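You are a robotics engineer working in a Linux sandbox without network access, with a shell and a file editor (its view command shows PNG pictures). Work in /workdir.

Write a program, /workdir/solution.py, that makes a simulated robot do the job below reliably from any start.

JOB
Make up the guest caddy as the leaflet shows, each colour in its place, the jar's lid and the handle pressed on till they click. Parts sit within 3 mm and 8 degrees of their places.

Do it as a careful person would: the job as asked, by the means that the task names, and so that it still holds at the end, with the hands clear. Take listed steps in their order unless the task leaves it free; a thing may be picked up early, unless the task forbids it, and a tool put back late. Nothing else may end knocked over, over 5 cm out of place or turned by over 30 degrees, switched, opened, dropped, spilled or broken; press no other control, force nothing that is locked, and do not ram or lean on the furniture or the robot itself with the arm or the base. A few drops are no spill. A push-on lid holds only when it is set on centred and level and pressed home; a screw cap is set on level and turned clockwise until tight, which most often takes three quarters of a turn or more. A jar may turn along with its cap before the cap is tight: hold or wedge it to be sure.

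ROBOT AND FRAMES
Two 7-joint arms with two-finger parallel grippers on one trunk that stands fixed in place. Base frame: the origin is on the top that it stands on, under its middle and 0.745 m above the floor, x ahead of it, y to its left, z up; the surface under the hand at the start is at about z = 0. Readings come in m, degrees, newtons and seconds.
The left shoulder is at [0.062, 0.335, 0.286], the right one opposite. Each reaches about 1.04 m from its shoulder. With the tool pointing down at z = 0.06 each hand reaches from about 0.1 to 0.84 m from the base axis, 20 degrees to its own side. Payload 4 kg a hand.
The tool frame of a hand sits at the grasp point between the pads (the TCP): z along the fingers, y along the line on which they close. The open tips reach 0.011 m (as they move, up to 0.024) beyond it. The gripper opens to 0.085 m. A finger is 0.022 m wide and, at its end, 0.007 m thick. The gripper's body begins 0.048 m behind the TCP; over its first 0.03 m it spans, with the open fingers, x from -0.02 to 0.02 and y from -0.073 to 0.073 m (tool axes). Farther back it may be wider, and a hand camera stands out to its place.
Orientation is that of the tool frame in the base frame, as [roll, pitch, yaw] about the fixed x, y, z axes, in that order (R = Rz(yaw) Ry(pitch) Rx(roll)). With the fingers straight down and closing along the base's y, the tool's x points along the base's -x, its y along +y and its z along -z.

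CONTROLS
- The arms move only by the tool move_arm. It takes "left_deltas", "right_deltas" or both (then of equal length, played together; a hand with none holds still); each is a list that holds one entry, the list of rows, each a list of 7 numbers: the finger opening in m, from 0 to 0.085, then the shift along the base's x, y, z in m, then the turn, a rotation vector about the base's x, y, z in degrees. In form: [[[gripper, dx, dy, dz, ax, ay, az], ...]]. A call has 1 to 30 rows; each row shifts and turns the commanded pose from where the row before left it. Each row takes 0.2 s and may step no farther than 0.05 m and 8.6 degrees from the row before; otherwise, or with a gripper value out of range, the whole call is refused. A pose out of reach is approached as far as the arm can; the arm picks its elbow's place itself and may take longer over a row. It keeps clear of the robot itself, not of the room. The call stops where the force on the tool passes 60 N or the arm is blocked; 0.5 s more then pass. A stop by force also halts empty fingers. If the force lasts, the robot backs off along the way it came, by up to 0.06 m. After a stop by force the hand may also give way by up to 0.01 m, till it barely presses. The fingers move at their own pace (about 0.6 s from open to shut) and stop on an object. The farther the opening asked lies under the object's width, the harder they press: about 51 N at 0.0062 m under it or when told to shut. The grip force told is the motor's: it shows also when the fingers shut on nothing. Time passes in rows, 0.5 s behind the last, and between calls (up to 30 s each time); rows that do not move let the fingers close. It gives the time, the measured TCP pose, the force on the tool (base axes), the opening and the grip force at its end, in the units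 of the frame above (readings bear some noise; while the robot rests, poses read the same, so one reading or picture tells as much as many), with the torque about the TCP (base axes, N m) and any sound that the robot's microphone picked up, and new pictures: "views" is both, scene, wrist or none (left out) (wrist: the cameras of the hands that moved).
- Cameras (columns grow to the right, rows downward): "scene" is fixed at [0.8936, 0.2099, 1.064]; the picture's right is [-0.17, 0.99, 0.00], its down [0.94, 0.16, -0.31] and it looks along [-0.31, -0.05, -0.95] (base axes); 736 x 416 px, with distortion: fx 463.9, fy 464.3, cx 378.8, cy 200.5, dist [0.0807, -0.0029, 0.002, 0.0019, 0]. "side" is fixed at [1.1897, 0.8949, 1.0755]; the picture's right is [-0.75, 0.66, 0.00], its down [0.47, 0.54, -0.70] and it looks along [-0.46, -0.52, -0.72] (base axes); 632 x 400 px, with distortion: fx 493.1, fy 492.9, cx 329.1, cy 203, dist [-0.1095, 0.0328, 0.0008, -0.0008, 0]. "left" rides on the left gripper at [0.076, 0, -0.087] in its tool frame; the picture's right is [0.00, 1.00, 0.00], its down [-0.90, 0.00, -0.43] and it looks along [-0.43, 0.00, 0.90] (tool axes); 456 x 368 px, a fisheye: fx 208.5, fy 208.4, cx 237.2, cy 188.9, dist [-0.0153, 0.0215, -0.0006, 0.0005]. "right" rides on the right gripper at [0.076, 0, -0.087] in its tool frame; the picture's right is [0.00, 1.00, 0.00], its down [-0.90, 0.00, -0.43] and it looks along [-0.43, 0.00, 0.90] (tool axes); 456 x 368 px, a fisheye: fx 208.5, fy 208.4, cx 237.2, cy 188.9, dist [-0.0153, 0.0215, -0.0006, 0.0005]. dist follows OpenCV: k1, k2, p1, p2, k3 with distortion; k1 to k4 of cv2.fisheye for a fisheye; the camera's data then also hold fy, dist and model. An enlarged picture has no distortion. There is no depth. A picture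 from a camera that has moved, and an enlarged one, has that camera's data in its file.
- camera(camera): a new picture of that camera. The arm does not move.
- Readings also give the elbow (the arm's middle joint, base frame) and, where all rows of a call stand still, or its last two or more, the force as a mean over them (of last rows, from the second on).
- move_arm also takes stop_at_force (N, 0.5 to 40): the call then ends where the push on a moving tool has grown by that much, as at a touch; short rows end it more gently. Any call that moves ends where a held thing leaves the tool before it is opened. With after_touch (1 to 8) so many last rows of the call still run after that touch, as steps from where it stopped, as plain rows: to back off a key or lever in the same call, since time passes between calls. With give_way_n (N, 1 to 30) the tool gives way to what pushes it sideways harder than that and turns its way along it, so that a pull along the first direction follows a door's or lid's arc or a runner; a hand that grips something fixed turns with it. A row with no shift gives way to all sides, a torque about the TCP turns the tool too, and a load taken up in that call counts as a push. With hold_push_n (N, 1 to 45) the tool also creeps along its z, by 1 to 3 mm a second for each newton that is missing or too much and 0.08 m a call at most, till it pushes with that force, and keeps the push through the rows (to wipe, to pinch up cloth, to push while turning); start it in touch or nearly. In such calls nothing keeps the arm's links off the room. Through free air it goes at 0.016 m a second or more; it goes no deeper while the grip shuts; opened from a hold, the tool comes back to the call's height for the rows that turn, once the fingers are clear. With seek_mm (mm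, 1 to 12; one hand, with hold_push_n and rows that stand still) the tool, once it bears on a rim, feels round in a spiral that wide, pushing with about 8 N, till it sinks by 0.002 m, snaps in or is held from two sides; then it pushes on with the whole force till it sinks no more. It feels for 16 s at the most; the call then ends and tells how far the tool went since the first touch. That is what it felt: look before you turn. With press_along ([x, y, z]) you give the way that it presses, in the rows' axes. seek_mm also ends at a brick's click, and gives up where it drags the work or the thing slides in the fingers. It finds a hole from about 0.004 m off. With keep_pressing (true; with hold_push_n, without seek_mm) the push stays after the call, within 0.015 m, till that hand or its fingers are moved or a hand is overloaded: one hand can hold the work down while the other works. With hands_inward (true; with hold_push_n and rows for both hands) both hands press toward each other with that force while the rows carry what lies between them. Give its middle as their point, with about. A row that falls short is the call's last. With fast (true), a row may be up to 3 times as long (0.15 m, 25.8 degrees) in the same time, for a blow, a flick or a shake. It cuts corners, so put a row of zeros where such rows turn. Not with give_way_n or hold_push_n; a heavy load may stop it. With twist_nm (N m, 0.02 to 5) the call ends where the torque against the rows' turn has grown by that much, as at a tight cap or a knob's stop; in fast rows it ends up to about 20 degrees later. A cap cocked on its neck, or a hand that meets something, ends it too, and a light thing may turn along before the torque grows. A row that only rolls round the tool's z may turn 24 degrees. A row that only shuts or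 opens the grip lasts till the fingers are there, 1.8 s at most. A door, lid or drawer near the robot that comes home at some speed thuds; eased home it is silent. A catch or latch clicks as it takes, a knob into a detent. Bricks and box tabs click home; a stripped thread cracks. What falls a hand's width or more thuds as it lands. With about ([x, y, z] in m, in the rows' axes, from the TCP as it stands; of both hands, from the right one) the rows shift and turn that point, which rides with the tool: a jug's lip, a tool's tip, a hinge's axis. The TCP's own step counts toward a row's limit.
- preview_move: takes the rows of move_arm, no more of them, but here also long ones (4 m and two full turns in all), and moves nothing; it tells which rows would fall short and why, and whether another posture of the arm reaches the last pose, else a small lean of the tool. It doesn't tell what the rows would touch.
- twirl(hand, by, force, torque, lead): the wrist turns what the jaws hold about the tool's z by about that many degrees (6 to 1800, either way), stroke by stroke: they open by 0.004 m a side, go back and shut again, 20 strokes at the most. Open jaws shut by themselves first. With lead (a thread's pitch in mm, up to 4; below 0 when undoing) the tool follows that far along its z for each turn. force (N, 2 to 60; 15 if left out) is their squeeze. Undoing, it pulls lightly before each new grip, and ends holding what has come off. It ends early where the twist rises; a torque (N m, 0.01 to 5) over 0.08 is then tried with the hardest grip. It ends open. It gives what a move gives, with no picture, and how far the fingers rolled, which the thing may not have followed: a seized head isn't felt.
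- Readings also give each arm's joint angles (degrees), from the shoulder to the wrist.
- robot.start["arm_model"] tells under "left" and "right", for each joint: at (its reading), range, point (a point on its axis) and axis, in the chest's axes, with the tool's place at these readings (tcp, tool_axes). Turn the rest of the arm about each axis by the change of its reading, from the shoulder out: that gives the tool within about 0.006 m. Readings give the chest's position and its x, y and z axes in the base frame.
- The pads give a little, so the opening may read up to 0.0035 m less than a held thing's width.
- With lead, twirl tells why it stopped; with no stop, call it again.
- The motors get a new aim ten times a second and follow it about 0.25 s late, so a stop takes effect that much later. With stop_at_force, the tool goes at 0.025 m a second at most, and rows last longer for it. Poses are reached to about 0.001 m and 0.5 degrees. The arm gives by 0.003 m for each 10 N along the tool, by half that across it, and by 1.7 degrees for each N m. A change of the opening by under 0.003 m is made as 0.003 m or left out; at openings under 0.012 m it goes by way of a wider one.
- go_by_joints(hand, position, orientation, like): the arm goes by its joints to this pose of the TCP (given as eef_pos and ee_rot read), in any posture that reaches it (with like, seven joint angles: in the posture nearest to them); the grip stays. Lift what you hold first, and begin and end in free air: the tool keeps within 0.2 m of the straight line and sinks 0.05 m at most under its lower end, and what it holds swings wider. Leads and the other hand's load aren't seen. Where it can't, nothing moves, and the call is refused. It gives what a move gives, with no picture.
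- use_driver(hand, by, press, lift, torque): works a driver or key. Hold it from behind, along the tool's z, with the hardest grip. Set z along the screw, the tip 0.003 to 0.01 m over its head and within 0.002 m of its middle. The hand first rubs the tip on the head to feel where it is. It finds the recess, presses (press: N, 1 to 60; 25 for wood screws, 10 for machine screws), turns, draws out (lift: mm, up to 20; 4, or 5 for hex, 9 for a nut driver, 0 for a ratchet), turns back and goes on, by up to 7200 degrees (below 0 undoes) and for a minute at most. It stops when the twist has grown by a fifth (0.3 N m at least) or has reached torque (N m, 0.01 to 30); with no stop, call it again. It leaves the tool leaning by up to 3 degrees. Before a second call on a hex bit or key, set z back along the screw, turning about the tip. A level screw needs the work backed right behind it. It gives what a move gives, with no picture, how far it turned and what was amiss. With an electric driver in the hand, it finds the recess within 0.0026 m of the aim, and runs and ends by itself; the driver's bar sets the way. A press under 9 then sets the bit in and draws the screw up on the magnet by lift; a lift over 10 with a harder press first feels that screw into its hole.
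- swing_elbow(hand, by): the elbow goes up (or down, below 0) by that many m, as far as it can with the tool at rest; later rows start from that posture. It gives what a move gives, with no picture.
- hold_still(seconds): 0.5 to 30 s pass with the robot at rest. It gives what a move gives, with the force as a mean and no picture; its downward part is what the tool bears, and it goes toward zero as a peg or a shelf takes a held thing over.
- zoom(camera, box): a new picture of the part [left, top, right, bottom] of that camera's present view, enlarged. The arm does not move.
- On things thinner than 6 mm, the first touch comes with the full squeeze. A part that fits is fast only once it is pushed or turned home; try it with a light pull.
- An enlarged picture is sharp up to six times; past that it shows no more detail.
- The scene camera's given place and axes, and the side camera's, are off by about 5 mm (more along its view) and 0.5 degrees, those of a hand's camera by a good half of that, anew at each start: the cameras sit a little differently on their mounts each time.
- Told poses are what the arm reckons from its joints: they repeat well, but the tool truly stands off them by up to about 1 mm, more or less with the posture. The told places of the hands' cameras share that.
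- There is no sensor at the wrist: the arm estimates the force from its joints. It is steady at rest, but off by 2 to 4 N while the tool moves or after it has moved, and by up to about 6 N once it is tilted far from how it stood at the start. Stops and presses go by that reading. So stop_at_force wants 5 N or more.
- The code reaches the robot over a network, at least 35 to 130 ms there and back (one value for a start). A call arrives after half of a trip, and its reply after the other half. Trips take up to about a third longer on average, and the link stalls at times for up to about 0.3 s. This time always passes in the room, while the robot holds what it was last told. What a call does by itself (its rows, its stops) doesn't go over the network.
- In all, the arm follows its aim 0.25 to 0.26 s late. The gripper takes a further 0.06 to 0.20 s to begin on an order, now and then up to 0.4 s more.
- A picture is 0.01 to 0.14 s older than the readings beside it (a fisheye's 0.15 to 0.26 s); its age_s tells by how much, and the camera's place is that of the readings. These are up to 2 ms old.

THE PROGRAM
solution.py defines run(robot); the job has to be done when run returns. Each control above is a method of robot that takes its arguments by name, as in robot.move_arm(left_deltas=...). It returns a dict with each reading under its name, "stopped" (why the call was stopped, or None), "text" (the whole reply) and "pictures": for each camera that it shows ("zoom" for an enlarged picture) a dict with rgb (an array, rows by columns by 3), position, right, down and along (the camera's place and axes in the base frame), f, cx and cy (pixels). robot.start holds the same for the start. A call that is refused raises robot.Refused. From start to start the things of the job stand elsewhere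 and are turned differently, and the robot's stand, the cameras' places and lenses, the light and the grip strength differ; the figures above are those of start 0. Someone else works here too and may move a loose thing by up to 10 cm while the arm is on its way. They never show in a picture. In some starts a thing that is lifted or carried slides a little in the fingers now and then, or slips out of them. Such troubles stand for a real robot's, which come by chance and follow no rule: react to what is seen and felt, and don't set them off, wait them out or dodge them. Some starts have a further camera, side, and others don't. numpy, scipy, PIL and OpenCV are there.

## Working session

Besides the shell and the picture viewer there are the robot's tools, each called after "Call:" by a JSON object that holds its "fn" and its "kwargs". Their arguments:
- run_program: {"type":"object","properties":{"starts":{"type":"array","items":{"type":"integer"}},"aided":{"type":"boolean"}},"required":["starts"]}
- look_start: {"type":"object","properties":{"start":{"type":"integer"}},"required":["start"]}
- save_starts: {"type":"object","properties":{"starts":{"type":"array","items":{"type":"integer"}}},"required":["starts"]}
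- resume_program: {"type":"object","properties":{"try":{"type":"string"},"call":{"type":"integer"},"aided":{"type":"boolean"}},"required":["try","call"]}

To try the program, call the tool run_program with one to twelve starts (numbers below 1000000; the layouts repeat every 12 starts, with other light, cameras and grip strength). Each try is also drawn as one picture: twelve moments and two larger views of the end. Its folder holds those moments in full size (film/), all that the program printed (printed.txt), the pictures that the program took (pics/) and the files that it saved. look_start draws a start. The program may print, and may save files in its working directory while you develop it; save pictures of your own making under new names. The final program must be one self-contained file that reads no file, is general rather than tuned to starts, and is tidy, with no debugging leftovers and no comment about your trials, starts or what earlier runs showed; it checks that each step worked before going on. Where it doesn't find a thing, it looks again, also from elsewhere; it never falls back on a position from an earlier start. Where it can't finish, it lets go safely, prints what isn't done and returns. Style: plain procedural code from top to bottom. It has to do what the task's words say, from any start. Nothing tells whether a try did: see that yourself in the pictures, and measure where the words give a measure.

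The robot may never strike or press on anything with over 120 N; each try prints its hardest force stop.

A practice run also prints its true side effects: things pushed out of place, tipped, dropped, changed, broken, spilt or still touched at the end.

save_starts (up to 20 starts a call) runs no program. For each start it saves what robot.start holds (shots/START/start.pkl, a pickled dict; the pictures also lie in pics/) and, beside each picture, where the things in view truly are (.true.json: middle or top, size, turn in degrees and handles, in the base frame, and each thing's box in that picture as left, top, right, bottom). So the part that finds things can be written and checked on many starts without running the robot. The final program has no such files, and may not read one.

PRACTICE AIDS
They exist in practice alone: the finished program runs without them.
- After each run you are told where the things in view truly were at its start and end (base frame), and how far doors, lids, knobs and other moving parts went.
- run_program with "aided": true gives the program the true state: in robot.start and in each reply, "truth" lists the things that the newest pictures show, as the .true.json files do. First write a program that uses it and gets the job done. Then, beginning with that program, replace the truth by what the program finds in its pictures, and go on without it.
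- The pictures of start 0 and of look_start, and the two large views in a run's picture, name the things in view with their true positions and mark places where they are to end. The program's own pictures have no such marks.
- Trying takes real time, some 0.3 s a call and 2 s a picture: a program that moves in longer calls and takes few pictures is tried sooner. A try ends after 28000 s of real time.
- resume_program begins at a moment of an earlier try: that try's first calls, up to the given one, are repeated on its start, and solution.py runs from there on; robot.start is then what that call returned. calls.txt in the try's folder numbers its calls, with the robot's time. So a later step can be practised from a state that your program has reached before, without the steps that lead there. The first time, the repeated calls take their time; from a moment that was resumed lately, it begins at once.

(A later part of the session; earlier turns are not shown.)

```bash
cd /workdir; cat src/25_find.py
```

```text
# ---------------------------------------------------------------- finding things

def spot_tray(view):
    """The tray's rough pose from a far view: a wooden oblong on the mat, the long divider before it."""
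    cell = 0.005
    x, y = np.meshgrid(np.arange(0.1, 1.0, cell), np.arange(-0.7, 0.7, cell), indexing="ij")
    ground = np.stack([x, y, np.full_like(x, MAT_Z + 0.02)], -1)
    colour = np.log(pixels_at(view, view.soft, ground))
    wood = np.clip(2 * colour[..., 0] - colour[..., 1] - colour[..., 2], -0.1, 0.55)
    wood[~in_sight(view, ground.reshape(-1, 3)).reshape(x.shape)] = 0.2
    u, v = np.meshgrid(*[np.arange(-40, 41) * cell] * 2, indexing="ij")
    best = (-np.inf, None)
    for yaw in range(0, 360, 3):
        a, b = np.moveaxis(carry(frame(yaw=-yaw), np.stack([u, v, 0 * u], -1))[..., :2], -1, 0)
        inside = (np.abs(a) < 0.074) & (np.abs(b) < 0.131)
        border = (np.abs(a) < 0.105) & (np.abs(b) < 0.16) & ~inside
        front, back = [(np.abs(a - s * 0.123) < 0.008) & (np.abs(b) < 0.12) for s in (1, -1)]
        pattern = inside / inside.sum() - border / border.sum() + 0.3 * (front / front.sum() - back / back.sum())
        score = cv2.filter2D(wood, -1, pattern.astype(np.float32))
        at = np.unravel_index(score.argmax(), score.shape)
        if score[at] > best[0]:
            best = (score[at], frame(x[at], y[at], MAT_Z, yaw))
    return best[1], best[0]


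# Colours as logarithms against the mat's: red over green, blue over green, brightness.
PAINTS = {
    "pine": (0.22, -0.25, 0.42), "bamboo": (0.33, -0.41, 0.3), "brown": (0.34, -0.12, -0.25),
    "slate": (0.06, 0.1, -0.3), "white": (0.09, 0.05, 0.7), "lavender": (0.24, 0.32, 0.7),
    "green": (-0.38, -0.34, 0.03), "yellow": (0.22, -0.7, 0.3), "blue": (-0.29, 0.46, 0.08),
    "pink": (0.5, 0.21, 0.42), "teal": (-0.52, 0.03, -0.05), "red": (0.92, -0.07, -0.15),
    "orange": (0.48, -0.56, 0.3), "mint": (-0.08, -0.03, 0.55), "speckled": (0.09, 0.04, 0.33),
}
GREY = np.array([0.08, 0.05])

# The piece of a model that carries its colour, where that is not the first one.
PAINTED = {"brush": rod((0, 0, 84), 4.2, 58), "soap": block((0, 0, 11), (19, 30, 9)),
           "bottle": rod((0, 0, 42), 12.5, 40)}

ROUND = ("bottle", "jar", "lid")

# Marks from which a fit counts as a sighting, and as beyond doubt.
SEEN, SURE = 0.6, 0.82

# The ways in which a part can rest; the first is upright.
ATTITUDES = {"box": [np.eye(4), turned(0, 90), turned(1, 90)],
             **dict.fromkeys(("bottle", "brush", "jar"), [np.eye(4), turned(0, 90)]),
             **dict.fromkeys(("long divider", "short divider", "handle"), [np.eye(4), turned(1, 90)]),
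             **dict.fromkeys(("lid", "soap"), [np.eye(4)])}
TABLE = (-0.26, -0.5), (0.19, 0.5)


def tints(soft):
    level = 2 * np.log(soft)
    return np.stack([level[..., 0] - level[..., 1], level[..., 2] - level[..., 1], level.mean(-1)], -1)


def note_mat_colour(view):
    points = carry(state.tray, [(x, y, 0) for x in (-0.1, -0.088, 0.088, 0.1) for y in np.linspace(-0.11, 0.11, 12)])
    points = points[in_sight(view, points, [(SHAPES["tray"], state.tray)])]
    if len(points):
        state.mat_tints.setdefault(view.camera, []).extend(tints(pixels_at(view, view.soft, points[None]))[0])


def paint_match(soft, mat, colour):
    """How like that colour the picture's values are, from 0 to 1. Paint may look paler, most of all where it glares."""
    paint, tint = np.array(PAINTS[colour]), tints(soft) - mat
    hue, chroma = paint[:2] - GREY, tint[..., :2] - GREY
    vivid = np.hypot(*hue)
    glare = np.clip((soft.max(-1) - 232) / 10, 0, 1)
    if vivid < 0.1 or colour == "mint":
        spread = (0.035, 0.045, 0.4) if colour == "mint" else (0.065, 0.065, 0.4)
        bleached = np.clip((soft.min(-1) - 232) / 20, 0, 1)[..., None]
        return np.exp(-0.5 * (((tint - paint + bleached * (mat + paint) * (1, 1, 0)) / spread) ** 2).sum(-1))
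    share, across = chroma @ hue / vivid ** 2, chroma @ (-hue[1], hue[0]) / vivid
    pale = (share - 1) / (0.25 + 0.03 / vivid + 0.25 * glare * (share < 1))
    miss = pale ** 2 + (across / (0.05 + 0.08 * vivid + 0.06 * glare)) ** 2 + ((tint[..., 2] - paint[2]) / (0.4 + 0.2 * vivid)) ** 2
    return np.exp(-0.5 * miss) * np.clip(share / 0.15 - 0.8, 0, 1)


def likeness(view, points, colour):
    """How like that colour the view is at the points."""
    alike = paint_match(pixels_at(view, view.soft, points), np.median(state.mat_tints[view.camera], 0), colour)
    if colour == "speckled":
        nearby = [pixels_at(view, view.soft, points + step)[..., 1] for step in CORNERS * (1.5 * MM, 1.5 * MM, 0.5 * MM)]
        alike *= np.minimum(np.std(nearby, 0) / 4, 1)
    return alike


def paint_of(part, pose=None):
    """The piece of a part's model that shows its colour, and that colour. An upright jar is known by what is in it."""
    if part.kind == "jar" and pose is not None and tilt_of(pose) < 30:
        return rod((0, 0, 55), 22, 2), "speckled"
    return PAINTED.get(part.kind, SHAPES[part.kind][0]), part.colour


def colour_match(part, pose, views, cover=()):
    piece, colour = paint_of(part, pose)
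    middle, half = extent(piece)
    points = carry(pose, middle + np.random.default_rng(0).uniform(-0.7, 0.7, (150, 3)) * half)
    cover = [*cover, (SHAPES["brush"][2:], pose)] if part.kind == "brush" else cover
    found = np.concatenate([likeness(view, points[None], colour)[0][in_sight(view, points, cover)] for view in views])
    return found.mean() if len(found) > 20 else 0.0


def ground_under(point):
    x, y, _ = carry(inverse(state.tray), point)
    if abs(x) < 0.064 and abs(y) < 0.121:
        return MAT_Z + (FLOOR - 1) * MM
    return MAT_Z if -0.143 < x < 0.154 and abs(y) < 0.409 else 0.0


def table_frame():
    """The tray's frame as it was before any dragging of the mat."""
    return inverse(state.drag) @ state.tray


def behind_leaflet(points):
    """Which points lie where the leaflet stands, whose drawings look like the parts."""
    x, y, _ = np.moveaxis(carry(inverse(table_frame()), points), -1, 0)
    return (x < -0.165) & (np.abs(y) < 0.3)


def lowest(shape, pose):
    """The height of a model's lowest point."""
    up, lows = np.abs(pose[2, :3]), []
    for piece in filter(extent, shape):
        middle, half = extent(piece)
        drops = up * half
        if piece[0] in ("rod", "drum"):
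            drops = drops[piece[4]], np.linalg.norm(np.delete(drops, piece[4]))
        lows.append(carry(pose, middle)[2] - sum(drops))
    return min(lows)


def lying(kind, attitude):
    """The pose of a model that rests in that attitude on the plane z = 0, its middle over the origin."""
    shape = SHAPES[kind]
    return frame(*-carry(attitude, bounds(shape)[0])[:2], -lowest(shape, attitude)) @ attitude


def seen_from_above(colour, views, grid, heights, top):
    """Maps over the grid: how much of each column has that colour, and the edges at height top.

    An edge is a complex number: its strength, and twice the direction across it.
    """
    size = grid.shape[:2]
    column, edges, seen = np.zeros(size), np.zeros(size, complex), np.full(size, 0.01)
    for view in views:
        layer = grid + (0, 0, top)
        coarse = layer[::4, ::4]
        sight = in_sight(view, coarse.reshape(-1, 3)).reshape(coarse.shape[:2]).astype(float)
        if sight.any():
            sight = cv2.resize(sight, size[::-1], interpolation=cv2.INTER_NEAREST)
            dx, dy = np.gradient(pixels_at(view, view.soft, layer), axis=(0, 1))
            slope = ((dx + 1j * dy) ** 2).sum(2)
            edges += sight * slope / (np.abs(slope) + 40)
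            column += sight * np.mean([likeness(view, layer + (0, 0, z - top), colour) for z in heights], 0)
            seen += sight
    return [image.astype(np.float32) for image in (column / seen, edges.real / seen, edges.imag / seen)]


def spot(part, views, low, high, attitude, count):
    """The likeliest poses of a part in that attitude, scored by its colour and the outline of its top.

    low and high are the corners of the patch to search, in the tray's frame.
    """
    cell, shape = 0.002, SHAPES[part.kind]
    piece, colour = paint_of(part, attitude)
    rest = lying(part.kind, attitude)
    middle, half = carry(rest, extent(piece)[0]), np.abs(rest[:3, :3]) @ extent(piece)[1]
    rest = frame(*-middle[:2]) @ rest
    round_top = piece[0] != "box" and abs(rest[2, piece[4]]) > 0.9
    rim, along = outline(shape, carry(inverse(rest), (0, 0, 9)), cell)
    rim, along = carry(rest, rim), along @ rest[:3, :3].T
    top = rim[np.abs(along[:, 2]) < 0.5, 2].max() if part.kind != "handle" else middle[2]
    keep = (np.abs(along[:, 2]) < 0.5) & (np.abs(rim[:, 2] - top) < 0.004)
    rim, along = rim[keep], along[keep]
    size = int((max(np.hypot(*half[:2]), np.hypot(*rim[:, :2].T).max()) + 0.01) / cell)
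    x, y = np.meshgrid(*[np.arange(a - half.max(), b + half.max(), cell) for a, b in zip(low, high)], indexing="ij")
    grid = carry(state.tray, np.stack([x, y, 0 * x - MAT_Z], -1))
    ground = MAT_Z if np.allclose(attitude, np.eye(4)) else MAT_Z / 2
    column, *edges = seen_from_above(colour, views, grid, ground + middle[2] + half[2] * np.array([-0.7, 0, 0.8]), ground + top)
    offsets = np.stack(np.meshgrid(*[np.arange(-size, size + 1) * cell] * 2, 0, indexing="ij"), -1)[:, :, 0]
    yaws = [0] if round_top else np.arange(0, 360, 2.5 if size > 30 else 6)
    yaws = yaws if part.kind in ("bottle", "brush") else yaws[:(len(yaws) + 1) // 2]
    score, best_yaw = np.zeros(x.shape, np.float32), np.zeros(x.shape)
    for yaw in yaws:
        local = np.abs(carry(frame(yaw=-yaw), offsets)[..., :2])
        outside = np.linalg.norm(local, axis=2) - half[0] if round_top else (local - half[:2]).max(2)
        inside, border = [cv2.filter2D(column, -1, np.float32(mask / mask.sum()))
                          for mask in (outside < 0, (outside > 0.001) & (outside < 0.008))]
        pattern = np.zeros(outside.shape, np.complex64)
        cells = np.rint(carry(frame(yaw=yaw), rim)[:, :2] / cell + size).astype(int)
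        np.add.at(pattern, tuple(cells.T), -((along[:, 0] + 1j * along[:, 1]) * np.exp(1j * yaw * DEG)) ** 2 / len(rim))
        outline_match = cv2.filter2D(edges[0], -1, pattern.real) + cv2.filter2D(edges[1], -1, pattern.imag)
        now = np.sqrt(np.maximum(inside, 0)) * (outline_match + 0.5 * (inside - border))
        best_yaw[now > score], score = yaw, np.maximum(score, now)
    for other, pose in standing_models(part):
        local = carry(frame(*-bounds(other)[0]) @ inverse(pose), grid + (0, 0, MAT_Z + 0.01))
        score[(np.abs(local) < bounds(other)[1] + 0.004).all(2)] = 0
    score[behind_leaflet(grid)] = 0
    found = []
    while len(found) < count and score.max() > 0.05:
        at = np.unravel_index(score.argmax(), score.shape)
        place = frame(x[at], y[at], ground_under(grid[at]) - MAT_Z, best_yaw[at])
        found.append((state.tray @ place @ rest, score[at]))
        score[np.hypot(x - x[at], y - y[at]) < max(0.02, 0.7 * half[:2].max())] = 0
    return found


def models_near(pose, without):
    return [model for model in standing_models(without) if np.linalg.norm(model[1][:2, 3] - pose[:2, 3]) < 0.2]


def bristle_match(part, pose, views):
    """How well the views show the coloured head and the white bristles where that pose has them."""
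    head, bristles = SHAPES["brush"][1:]
    spread, match = np.random.default_rng(0).uniform(-0.8, 0.8, (80, 3)), 0.0
    for view in views:
        for piece, other, own in ((head, bristles, 1), (bristles, head, -1)):
            points = carry(pose, piece[1] + spread * piece[2])
            points = points[in_sight(view, points, [([other], pose)])]
            if len(points) > 5:
                match += own * likeness(view, points[None], part.colour).mean()
                match -= own * likeness(view, points[None], "white").mean()
    return match


def print_match(part, pose, views):
    """How much more print the upper halves of a carton's narrow faces show than the lower halves."""
    y, z = np.meshgrid(np.linspace(-0.014, 0.014, 30), np.linspace(0.004, 0.027, 40))
    cover, match = [(SHAPES[part.kind], pose), *models_near(pose, part)], 0.0
    for view, x in product(views, (-0.0275, 0.0275)):
        halves = [carry(pose, np.stack([np.full_like(y, x), y, 0.035 + s * z], -1)) for s in (1, -1)]
        seen = np.all([in_sight(view, half.reshape(-1, 3), cover).reshape(y.shape)[1:] for half in halves], 0)
        upper, lower = (np.abs(np.diff(pixels_at(view, view.soft, half), axis=0)).sum(2) for half in halves)
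        match += np.mean((upper - lower) * seen)
    return match


def rightness(part, pose, views):
    """A small bonus for a pose that has the part the right way up, where the outline can hardly tell."""
    if part.kind == "carton":
        return 0.02 * pose[2, 2] + np.clip(0.03 * print_match(part, pose, views), -0.06, 0.06)
    return (0.07 if part.kind == "dish" else 0.02) * pose[2, 2]


def judge(part, pose, views, doubt):
    """Fits a part to the views from a rough pose. Returns a mark from 0 to 1 and the pose."""
    shape, cover, doubt = SHAPES[part.kind], models_near(pose, part), np.array(doubt, float)
    if part.kind in ROUND and tilt_of(pose) < 20:
        doubt[5] = 0
    pose, support = fit(shape, pose, views, doubt, cover=cover)
    if part.kind == "brush block":
        crosswise = fit(shape, pose @ frame(yaw=90), views, (2, 2, 2, 1, 1, 2), cover=cover)
        pose, support = crosswise if crosswise[1] > support else (pose, support)
    if part.kind == "brush":
        spin = max(range(0, 360, 20), key=lambda spin: bristle_match(part, pose @ frame(yaw=spin), views))
        if 30 < spin < 330:
            spun = fit(shape, pose @ frame(yaw=spin), views, (3, 3, 3, 1, 1, 25), pose @ frame(z=0.07), cover)
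            pose, support = spun if spun[1] > support - 0.06 else (pose, support)
    if behind_leaflet(carry(pose, bounds(shape)[0])):
        return 0.0, pose
    sunk = min(map(ground_under, box_round(shape, pose, 0))) - lowest(shape, pose)
    if sunk > 0.6 * MM:
        pose, held_up = fit(shape, raised(pose, sunk), views, np.minimum(doubt, (3, 3, 0, 0, 0, 2)), cover=cover)
        support = max(held_up, support - 0.05 * sunk / MM)
    return support * min(1, colour_match(part, pose, views, cover) / 0.19), pose


def best_of(findings):
    return max(findings, key=lambda finding: finding[0], default=(0.0, None))


def examine(part, pose, camera, *doubts):
    """Measures a part in an enlarged picture, with the wider doubts if need be. Returns a mark and the pose."""
    view, best = look_at(camera, box_round(SHAPES[part.kind], pose, 0.014)), (0.0, pose)
    for doubt in doubts:
        if best[0] < SURE:
            found = judge(part, pose, [view], doubt)
            best = found if found[0] > best[0] + 0.08 else best
    return best


def search(part, views, low, high, attitudes=None):
    """Looks for a part in a patch, first upright, then tipped over. Returns a mark and the likeliest pose.

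    Each likely pose is tested in an enlarged picture from the camera of the last view.
    """
    best = (0.0, None)
    for attitude in attitudes or ATTITUDES.get(part.kind, ATTITUDES["box"]):
        for rough, score in spot(part, views, low, high, attitude, 4):
            mark, pose = judge(part, rough, views, (6, 6, 3, 0, 0, 6))
            if mark > 0.45:
                mark, pose = examine(part, pose, views[-1].camera, (4, 4, 4, 2, 2, 25 if part.kind == "brush" else 4))
                note('    search', part.name, score, mark, step_between(np.eye(4), inverse(state.tray) @ pose) / (MM, MM, MM, 1, 1, 1))
            best = best_of([best, (mark + min(score, 0.5) / 4 - 0.1, pose)])
            if best[0] > SURE:
                return best
    return best


def inside(shape, pose, points):
    """Which of the points lie within a model's solid pieces."""
    local, within = carry(inverse(pose), points), np.zeros(len(points), bool)
    for piece in filter(extent, shape):
        away = np.abs(local - extent(piece)[0]) / extent(piece)[1]
        slim = np.linalg.norm(np.delete(away, piece[4], 1), axis=1) < 1 if piece[0] in ("rod", "drum") else True
        within |= (away < 1).all(1) & slim
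    return within


def clues(view, colour):
    """Maps of a view: how like white and how like that colour it is, and for eight directions how far each pixel
    lies from an edge of that direction: from any, and from one that borders on the colour.
    """
    mat = np.median(state.mat_tints[view.camera], 0)
    alike = np.minimum([2 * paint_match(view.soft, mat, paint) for paint in (colour, "white")], 1)
    dx, dy = (cv2.Sobel(view.soft, cv2.CV_32F, *order) for order in ((1, 0), (0, 1)))
    edges = cv2.Canny(np.int16(dx), np.int16(dy), 15, 30, L2gradient=True) > 0
    direction = np.angle(-((dx + 1j * dy) ** 2).sum(2))
    return alike, np.array([[cv2.distanceTransform(np.uint8(~mask | (np.cos(direction - k * np.pi / 4) < 0.83)), cv2.DIST_L2, 3)
                             for k in range(8)] for mask in (edges, edges & (cv2.dilate(alike[0], np.ones((5, 5))) > 0.5))])


def outlines(shape, sides, count):
    """For each side from which a model is seen: so many points of its outline, and points a little farther along it."""
    table = []
    for eye in bounds(shape)[0] + 0.3 * sides:
        points, along = outline(shape, eye, 3 * MM)
        seen = np.flatnonzero(~hidden_by(shape, np.eye(4), eye, points))
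        some = seen[np.linspace(0, len(seen) - 1, count).astype(int)]
        table.append(np.vstack([points[some], points[some] + MM * along[some]]))
    return np.float32(table - bounds(shape)[0])


def mould(part, views, point):
    """Rough poses of a part that lies any way near a point.

    They are bred from random ones, for filling the space that has its colour and for lying on edges in every view.
    """
    shape, cell, chance = SHAPES[part.kind], 0.004, np.random.default_rng(0)
    middle, half = bounds(shape)
    low = np.r_[point[:2] - 0.08 - half.max(), -2 * cell]
    size = (np.array([2 * (point[0] - low[0])] * 2 + [0.18]) / cell).astype(int)
    cells = low + cell * (np.indices(size).reshape(3, -1).T + 0.5)
    cover = models_near(frame(*point), part)
    sights, maps = [in_sight(view, cells, cover) for view in views], [clues(view, part.colour) for view in views]
    blocked = np.any([inside(*model, cells) for model in cover if model[1] is not (part.host and part.host.pose)], 0)
    blocked |= cells[:, 2] < ground_under(point) - 0.006
    odds = 1.0 - blocked
    for view, sight in zip(views, sights):
        odds *= np.where(sight, np.minimum(likeness(view, cells.reshape(size[0], -1, 3), part.colour).ravel(), 0.5) + 0.04, 0.15)
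    sides = Rotation.random(400, 0).apply(UP)
    table, nearest_side = outlines(shape, sides, 48), cKDTree(sides)
    painted, white = extent(paint_of(part)[0]), np.arange(32) < 8 * (part.kind == "brush")
    spans = np.where(white[:, None, None], extent(shape[-1]) if white.any() else 0, painted)
    probes = spans[:, 0] - middle + chance.uniform(-0.8, 0.8, (32, 3)) * spans[:, 1]

    def rate(places, turns, blur):
        turns, score = turns.as_matrix().transpose(0, 2, 1), 0
        for view, sight, (alike, distance) in zip(views, sights, maps):
            toward = view.pose[:3, 3] - places
            reach = np.linalg.norm(toward, axis=1, keepdims=True)
            rim = table[nearest_side.query(np.einsum("nij,nj->ni", turns, toward / reach))[1]]
            points = np.hstack([probes @ turns, rim @ turns]) + places[:, None]
            index = np.ravel_multi_index(((points[:, :80] - low) / cell).astype(int).T, size, "clip")
            pixels = project(view.lens, view.pose, points).T
            direction = np.rint(np.arctan2(*(pixels[::-1, 80:] - pixels[::-1, 32:80])) * 8 / np.pi).astype(int) % 8
            x, y = (np.clip(pixels[k, :80] + 0.5, 0, alike.shape[2 - k] - 1).astype(int) for k in (0, 1))
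            near = 1 / (1 + (distance[:, direction, y[32:], x[32:]] * reach.T / view.lens["f"] / blur) ** 2)
            marks = np.vstack([alike[1 * white[:, None], y[:32], x[:32]], 0.3 * near[0] + 0.7 * near[1]])
            score += (np.where(sight[index], marks, 0.25) - blocked[index]).mean(0)
        return score / len(views)

    count = 24000
    faces = Rotation.create_group("O")[chance.integers(0, 24, count)]
    faces[:count // 3] = Rotation.identity(count // 3)
    leans = Rotation.from_rotvec(chance.normal(0, 0.45, (count, 3)) * chance.uniform(0, 1, (count, 1)))
    turns = leans * Rotation.from_euler("z", chance.uniform(0, 360, count), degrees=True) * faces
    places = cells[chance.choice(len(cells), count, p=odds ** 2 / (odds ** 2).sum())] - turns.apply(painted[0] - middle)
    order = np.argsort(-np.concatenate([rate(places[k], turns[k], 0.006) for k in np.split(np.arange(count), 6)]))
    for stage in range(30):
        spread, kept = 0.93 ** stage, int(240 * 0.93 ** stage)
        jolt = chance.normal(0, spread, (kept, 24, 6)) * chance.uniform(0, 1, (kept, 24, 6)) ** 2
        jolt[:, 0] = 0
        jolt, order = jolt.reshape(-1, 6), np.repeat(order[:kept], 24)
        places = places[order] + 0.02 * jolt[:, :3]
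        turns = turns[order] * Rotation.from_rotvec(0.02 * jolt[:, 3:] / np.maximum(np.hypot(np.roll(half, 1), np.roll(half, 2)), 0.02))
        scores = rate(places, turns, 0.001 + 0.005 * spread)
        order = scores.reshape(kept, 24).argmax(1) + 24 * np.arange(kept)
        order = order[np.argsort(-scores[order])]
    poses = []
    for k in order:
        pose = twist(np.r_[places[k], turns[k].as_rotvec()]) @ frame(*-middle)
        corners = box_round(shape, pose, 0)
        if all(cKDTree(box_round(shape, other, 0)).query(corners)[0].max() > 0.01 for other in poses):
            poses.append(pose)
            note('   mould', scores[k])
    return poses[:5]


def far_views(low, high):
    """Enlarged pictures of a patch from the scene camera."""
    edges = np.linspace(low[1], high[1], int((high[1] - low[1]) / 0.4) + 2)
    return [look_at("scene", carry(state.tray, [(x, y, z) for x in (low[0], high[0]) for y in (a - 0.03, b + 0.03)
                                                for z in (0, 0.12)])) for a, b in zip(edges, edges[1:])]
```

```bash
cd /workdir; cat src/30_motion.py
```

```text
# ---------------------------------------------------------------- moving

SLIDE = 0.016


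def tool_pose(hand):
    pose = np.eye(4)
    pose[:3, :3] = Rotation.from_euler("xyz", state.now[hand + "_ee_rot"], degrees=True).as_matrix()
    pose[:3, 3] = state.now[hand + "_eef_pos"]
    return pose


def other_hand(hand):
    return HANDS[hand == "left"]


def width_of(hand):
    return float(np.clip(state.now[hand + "_width"], 0, OPEN))


def step_between(start, end):
    return np.r_[end[:3, 3] - start[:3, 3], turn_between(start, end)]


def stepped(pose, step):
    """The pose shifted by step[:3] and turned in its place by step[3:] (degrees), in base axes."""
    pose = pose.copy()
    pose[:3, :3] = Rotation.from_rotvec(step[3:], degrees=True).as_matrix() @ pose[:3, :3]
    pose[:3, 3] += step[:3]
    return pose


def send(hand, steps, **options):
    """One call of the arm, with the opening that the hand was last given. Returns why it stopped."""
    rows = [[float(state.opening[hand]), *map(float, step)] for step in steps]
    ask("move_arm", **{hand + "_deltas": [rows]}, views="none", **options)
    return state.now["stopped"]


def wrist_of(pose):
    return carry(pose, (0, 0, -HAND_LENGTH))


def high_elbow(hand, pose):
    """The highest place that the elbow can have with the tool at that pose."""
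    axis = wrist_of(pose) - SHOULDER[hand]
    length = np.linalg.norm(axis)
    axis, along = axis / length, (UPPER_ARM ** 2 - FOREARM ** 2 + length ** 2) / (2 * length)
    up = UP - axis[2] * axis
    return SHOULDER[hand] + along * axis + np.sqrt(max(UPPER_ARM ** 2 - along ** 2, 0)) * up / np.linalg.norm(up)


def lift_elbow(hand):
    """Swings the elbow back up when it has sagged to the side, where the arm could brush the leaflet."""
    elbow, axis = state.now[hand + "_elbow"] - SHOULDER[hand], wrist_of(tool_pose(hand)) - SHOULDER[hand]
    axis /= np.linalg.norm(axis)
    out = elbow - (elbow @ axis) * axis
    sag = np.linalg.norm(out) * np.hypot(*axis[:2]) - out[2]
    if sag > 0.012:
        ask("swing_elbow", hand=hand, by=float(sag))


def spaced(poses):
    """The steps from pose to pose, cut to what the arm takes in one row."""
    steps = []
    for step in map(step_between, poses, poses[1:]):
        count = int(max(np.linalg.norm(step[:3]) / 0.035, np.linalg.norm(step[3:]) / 7)) + 1
        steps += [step / count] * count
    return steps


def follow(hand, poses):
    """Moves the tool through free air, straight from pose to pose. Returns why it stopped, if it did."""
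    path = list(accumulate(spaced([tool_pose(hand), *poses]), stepped, initial=tool_pose(hand)))
    for leg in np.array_split(path[1:], len(path) // 18 + 1):
        if send(hand, spaced([tool_pose(hand), *leg])):
            return state.now["stopped"]
        lift_elbow(hand)
    return None


def settle(hand, goal, within=0.25):
    """Brings the tool exactly to a pose in free air, to within so many mm. Returns whether it came close.

    The arm skips steps under a millimetre or half a degree, so it goes out and comes back.
    """
    detour = np.array([3 * MM, 3 * MM, 5 * MM, 1.5, 1.5, 1.5])
    for _ in range(5):
        miss = step_between(tool_pose(hand), goal)
        if np.abs(miss[:3] * (1, 1, 0.5)).max() < within * MM and np.abs(miss[3:]).max() < within / 2:
            break
        path = [tool_pose(hand), stepped(goal, detour), raised(goal, detour[2]), raised(goal, detour[2] / 2), goal, goal]
        if send(hand, spaced(path)):
            break
    return at_pose(hand, goal, 2.5)


def creep(hand, shift, force):
    """Goes by that shift, slowly at both ends, or till it meets that force. Returns why it stopped, if it did."""
    depth = np.linalg.norm(shift)
    shares = np.ones(int(np.clip(depth / (2.2 * MM), 1, 26)))
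    shares[8:-4] += max(0, depth / (2.2 * MM) - len(shares)) / max(1, len(shares) - 12)
    return send(hand, np.outer(shares / shares.sum(), np.r_[shift, 0, 0, 0]), stop_at_force=force)


def draw(hand, shift):
    """Goes by that shift at an easy pace, as out of a hole."""
    count = int(np.linalg.norm(shift) / 0.008) + 1
    return send(hand, np.tile(np.r_[shift, 0, 0, 0] / count, (count, 1)))


def pause(hand):
    send(hand, np.zeros((2, 6)))


def set_opening(hand, opening):
    state.opening[hand] = float(np.clip(opening, 0, OPEN))
    pause(hand)


def bearing(hand, point):
    return np.degrees(np.arctan2(*(point[:2] - SHOULDER[hand][:2])[::-1]))


def wrist_turn(hand, pose):
    """The tool's heading from the arm's line, from -360 to 0; the wrist's stop lies at both ends."""
    return (yaw_of(pose) - bearing(hand, wrist_of(pose))) % 360 - 360


def stretch(hand, pose):
    return np.linalg.norm(wrist_of(pose) - SHOULDER[hand])


def reaches(hand, pose):
    """Whether the arm gets there with its elbow up and its wrist's joints clear of their stops."""
    if not 0.3 < stretch(hand, pose) < ARM_REACH:
        return False
    x, y, z = (wrist_of(pose) - high_elbow(hand, pose)) @ pose[:3, :3] / FOREARM
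    return -0.38 < z < 0.97 and abs(np.arctan2(y, x)) < 160 * DEG


def leaflet_gap(hand, pose):
    """How near the middle line of the arm comes to the leaflet."""
    joints = carry(inverse(table_frame()), [SHOULDER[hand], high_elbow(hand, pose), wrist_of(pose)])
    return LEAFLET.query(np.linspace(joints[:2], joints[1:], 15))[0].min()


def top_points(shape, pose, spacing=3 * MM):
    """Points all over the upward faces of a model."""
    found = []
    for piece in filter(extent, shape):
        middle, half = extent(piece)
        k = np.abs(pose[2, :3]).argmax()
        spans = [np.linspace(-h, h, int(2 * h / spacing) + 2) for h in half]
        spans[k] = half[k] * np.sign(pose[2, k])
        points = np.stack(np.meshgrid(*spans), -1).reshape(-1, 3)
        if piece[0] in ("rod", "drum") and piece[4] == k:
            flat = np.arange(3) != k
            points[:, flat] *= piece[2] / np.maximum(np.linalg.norm(points[:, flat], axis=1), piece[2])[:, None]
        found.append(middle + points)
    return carry(pose, np.vstack(found))


def frame_points(shape):
    """Points along the edges of the boxes round a model's pieces."""
    boxes = [("box", *extent(piece)) for piece in shape if extent(piece)]
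    return outline(boxes, None, 0.012)[0]


def standing_models(without=None):
    """Model and pose of the tray and of every part that has been found and is not in a hand."""
    parts = [p for p in state.parts if p.pose is not None and p is not without and not p.hand]
    return [(SHAPES["tray"], state.tray)] + [(SHAPES[p.kind], p.pose) for p in parts]


def load_of(hand):
    return next((part for part in state.parts if part.hand == hand), None)


def obstacles(without=None, later=False):
    """Points on top of all that the working hand has to keep clear of: now also the other hand with a load, but not later."""
    models = standing_models(without) + [(STANDS["tray"], state.tray)]
    models += [(STANDS[part.kind], part.stand) for part in state.parts if part.stand is not None]
    for part in state.parts:
        if part.hand not in (None, state.working) and not later:
            models.append((gripper_shape(part.width), part.pose @ inverse(part.in_hand)))
            models += [(SHAPES[part.kind], part.pose)] * (part is not without)
    leaflet = [carry(table_frame(), LEAFLET.data - (back, 0, 0)) for back in (0, 0.05, 0.1)]
    return np.vstack([top_points(*model) for model in models] + leaflet)


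def route(hand, goal, grounds):
    """Poses from here to the goal, high enough for the hand and its load, which may slide, to clear the ground."""
    start, load = tool_pose(hand), load_of(hand)
    body = frame_points(gripper_shape(state.opening[hand]))
    if load:
        carried = carry(load.in_hand, frame_points(SHAPES[load.kind]))
        body = np.vstack([body, carried, carried - SLIDE * start[2, :3]])
    roll = state.now[hand + "_joint angles"][6]
    turn, told_turn = wrist_turn(hand, start), -180 - roll if hand == "left" else roll - 180
    turn += 360 * round((told_turn - turn) / 360)
    spin = bearing(hand, wrist_of(goal)) + wrist_turn(hand, goal) - bearing(hand, wrist_of(start)) - turn
    rest = step_between(stepped(start, np.r_[0, 0, 0, 0, 0, spin]), goal)
    count = int(max(np.linalg.norm(rest[:2]) / 0.025, abs(spin) / 6, np.linalg.norm(rest[3:]) / 4)) + 2
    poses = [stepped(stepped(stepped(start, np.r_[0, 0, 0, 0, 0, spin]), rest * share),
                     np.r_[0, 0, 0, 0, 0, spin * (share - 1)]) for share in np.linspace(0, 1, count)]
    heights = []
    for pose in poses:
        points = carry(pose, body)
        cells = np.clip((points[:, :2] / 0.005 + 250).astype(int), 0, 499)
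        heights.append(pose[2, 3] + (grounds[cells[:, 0], cells[:, 1]] - points[:, 2]).max() + 0.015)
    heights[0], heights[-1] = max(heights[0], start[2, 3]), max(heights[-1], goal[2, 3])
    heights = np.minimum(np.maximum.accumulate(heights), np.maximum.accumulate(heights[::-1])[::-1])
    return [raised(pose, height - pose[2, 3]) for pose, height in zip(poses, heights)] + [goal]


def ground_map():
    """Heights of all that stands on the table, in cells of 5 mm, spread by a safe margin."""
    grounds = np.full((500, 500), state.least_height, np.float32)
    points = obstacles()
    cells = np.clip((points[:, :2] / 0.005 + 250).astype(int), 0, 499)
    np.maximum.at(grounds, tuple(cells.T), points[:, 2])
    return cv2.dilate(grounds, cv2.getStructuringElement(cv2.MORPH_ELLIPSE, (11, 11)))


def parking_pose(hand):
    side = np.sign(SHOULDER[hand][1])
    return pointing_down(0.38, side * 0.6, 0.36, side * 40 - 90)


def unwind(hand):
    """Lifts the hand high and parks it by the arm's joints, so that the arm has its plain posture whatever it had."""
    start, park = tool_pose(hand), raised(parking_pose(hand), 0.08)
    plain = [-40, 15, 0, 65, 0, 100, -90 * float(np.sign(SHOULDER[hand][1]))]
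    for share in (0, 0.5, 1):
        follow(hand, [frame(*(park - start)[:3, 3] * (share, share, 1)) @ start])
        with suppress(state.robot.Refused):
            return ask("go_by_joints", hand=hand, position=park[:3, 3].tolist(), like=plain,
                       orientation=Rotation.from_matrix(park[:3, :3]).as_euler("xyz", degrees=True).tolist())


def at_pose(hand, goal, within):
    """Whether the tool is at a pose, to within so many mm and degrees."""
    return np.abs(step_between(tool_pose(hand), goal) / (MM, MM, MM, 1, 1, 1)).max() < within


def travel(hand, goal):
    """Goes to the goal over all that is in the way, and higher after a stop. Ends early if the load is lost."""
    for extra in (0, 0.04, 0.08):
        stop = follow(hand, route(hand, goal, ground_map() + extra))
        note('   at', hand, np.abs(step_between(tool_pose(hand), goal) / (MM, MM, MM, 1, 1, 1)).max(), state.now[hand + "_joint angles"])
        if not stop and not extra and not at_pose(hand, goal, 12):
            unwind(hand)
        elif not stop or "left the tool" in stop:
            return
    raise Stuck("the arm is blocked")


def use(hand):
    """Makes this the working hand and gets the other one out of its way, unless that holds a part out to it."""
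    if state.working not in (None, hand) and not load_of(state.working):
        travel(state.working, parking_pose(state.working))
    state.working = hand


def viewing_pose(hand, point, height, turn, ahead=0.03):
    """A pose from which the hand's camera sees the point, with the wrist turned that far."""
    pose = pointing_down(*point[:2], height, bearing(hand, point) + turn)
    pose = pose @ frame(-ahead)
    away = pose[:2, 3] - SHOULDER[hand][:2]
    limit = np.sqrt((ARM_REACH - 0.003) ** 2 - (height + HAND_LENGTH - SHOULDER[hand][2]) ** 2)
    pose[:2, 3] = SHOULDER[hand][:2] + away * np.clip(np.linalg.norm(away), 0.3, limit) / np.linalg.norm(away)
    return pose


# ---------------------------------------------------------------- truing the cameras on the tray

def see_tray(camera, cover=()):
    """The tray's pose as a camera sees it, how well the model fits, and the view.

    One edge of a wall is easily taken for the other, so the fit is also tried a wall's thickness aside.
    """
    shape = SHAPES["tray"]
    view = look_at(camera, box_round(shape, state.tray, 0.03))
    pose = fit(shape, state.tray, [view], (28, 28, 12, 1, 1, 5), cover=cover)[0]
    fits = [fit(shape, pose @ frame(x, y), [view], (5, 5, 5, 0.6, 0.6, 1), cover=cover)
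            for x, y in product((0, -0.009, 0.009), repeat=2)]
    return (*max(fits, key=lambda found: found[1]), view)


def true_hand_camera(hand):
    """Finds how the camera sits on the hand, and the tray's place, from looks at four headings."""
    shape = SHAPES["tray"]
    marks = np.array([(x, y, 0.03) for x in (-0.07, 0, 0.07) for y in (-0.13, 0, 0.13)])
    fits = []
    for turn, along in ((-45, 0.05), (-135, -0.05), (-225, 0.05), (-315, -0.05)):
        travel(hand, viewing_pose(hand, carry(state.tray, (0, along, 0)), 0.21, turn))
        pause(hand)
        fits.append(see_tray(hand))
        if fits[-1][1] > SEEN:
            state.tray = frame(*fits[-1][0][:2, 3], MAT_Z, yaw_of(fits[-1][0]))
    views = [view for _, _, view in fits]
    for doubt in ((4, 4, 3, 0.6, 0.6, 0.8), (2, 2, 2, 0.5, 0.5, 0.5), (1, 1, 1, 0.3, 0.3, 0.3)):
        least = max(SEEN, max(support for _, support, _ in fits) - 0.13)
        sights = [(view, project(view.lens, view.pose, carry(pose, marks))) for pose, support, view in fits if support > least]
        if len(sights) < 3:
            return False

        def misses(guess):
            points = carry(state.tray @ frame(guess[6], guess[7], 0, guess[8]), marks)
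            pixels = [project(view.lens, view.told @ twist(guess[:6]), points) - seen for view, seen in sights]
            return np.r_[np.ravel(pixels), guess[:3] / (5 * MM), guess[3:6] / (0.5 * DEG)]

        guess = least_squares(misses, np.zeros(9), loss="soft_l1", f_scale=0.5).x
        state.mount[hand], state.tray = twist(guess[:6]), state.tray @ frame(guess[6], guess[7], 0, guess[8])
        for view in views:
            view.pose = view.told @ state.mount[hand]
        fits = [(*fit(shape, state.tray, [view], doubt), view) for view in views]
    for view in views:
        note_mat_colour(view)
    note('trued', hand, guess[:3] / MM, guess[3:6] / DEG, np.abs(misses(np.r_[guess[:6], 0, 0, 0])).max(), [round(f[1], 2) for f in fits])
    return np.abs(guess[3:6]).max() < 1.3 * DEG


def true_fixed_camera(camera):
    seen, support, view = see_tray(camera)
    if support > SEEN:
        view.pose = state.tray @ inverse(seen) @ view.pose
        state.mount[camera] = inverse(view.told) @ view.pose
        note_mat_colour(view)
    return support > SEEN
```

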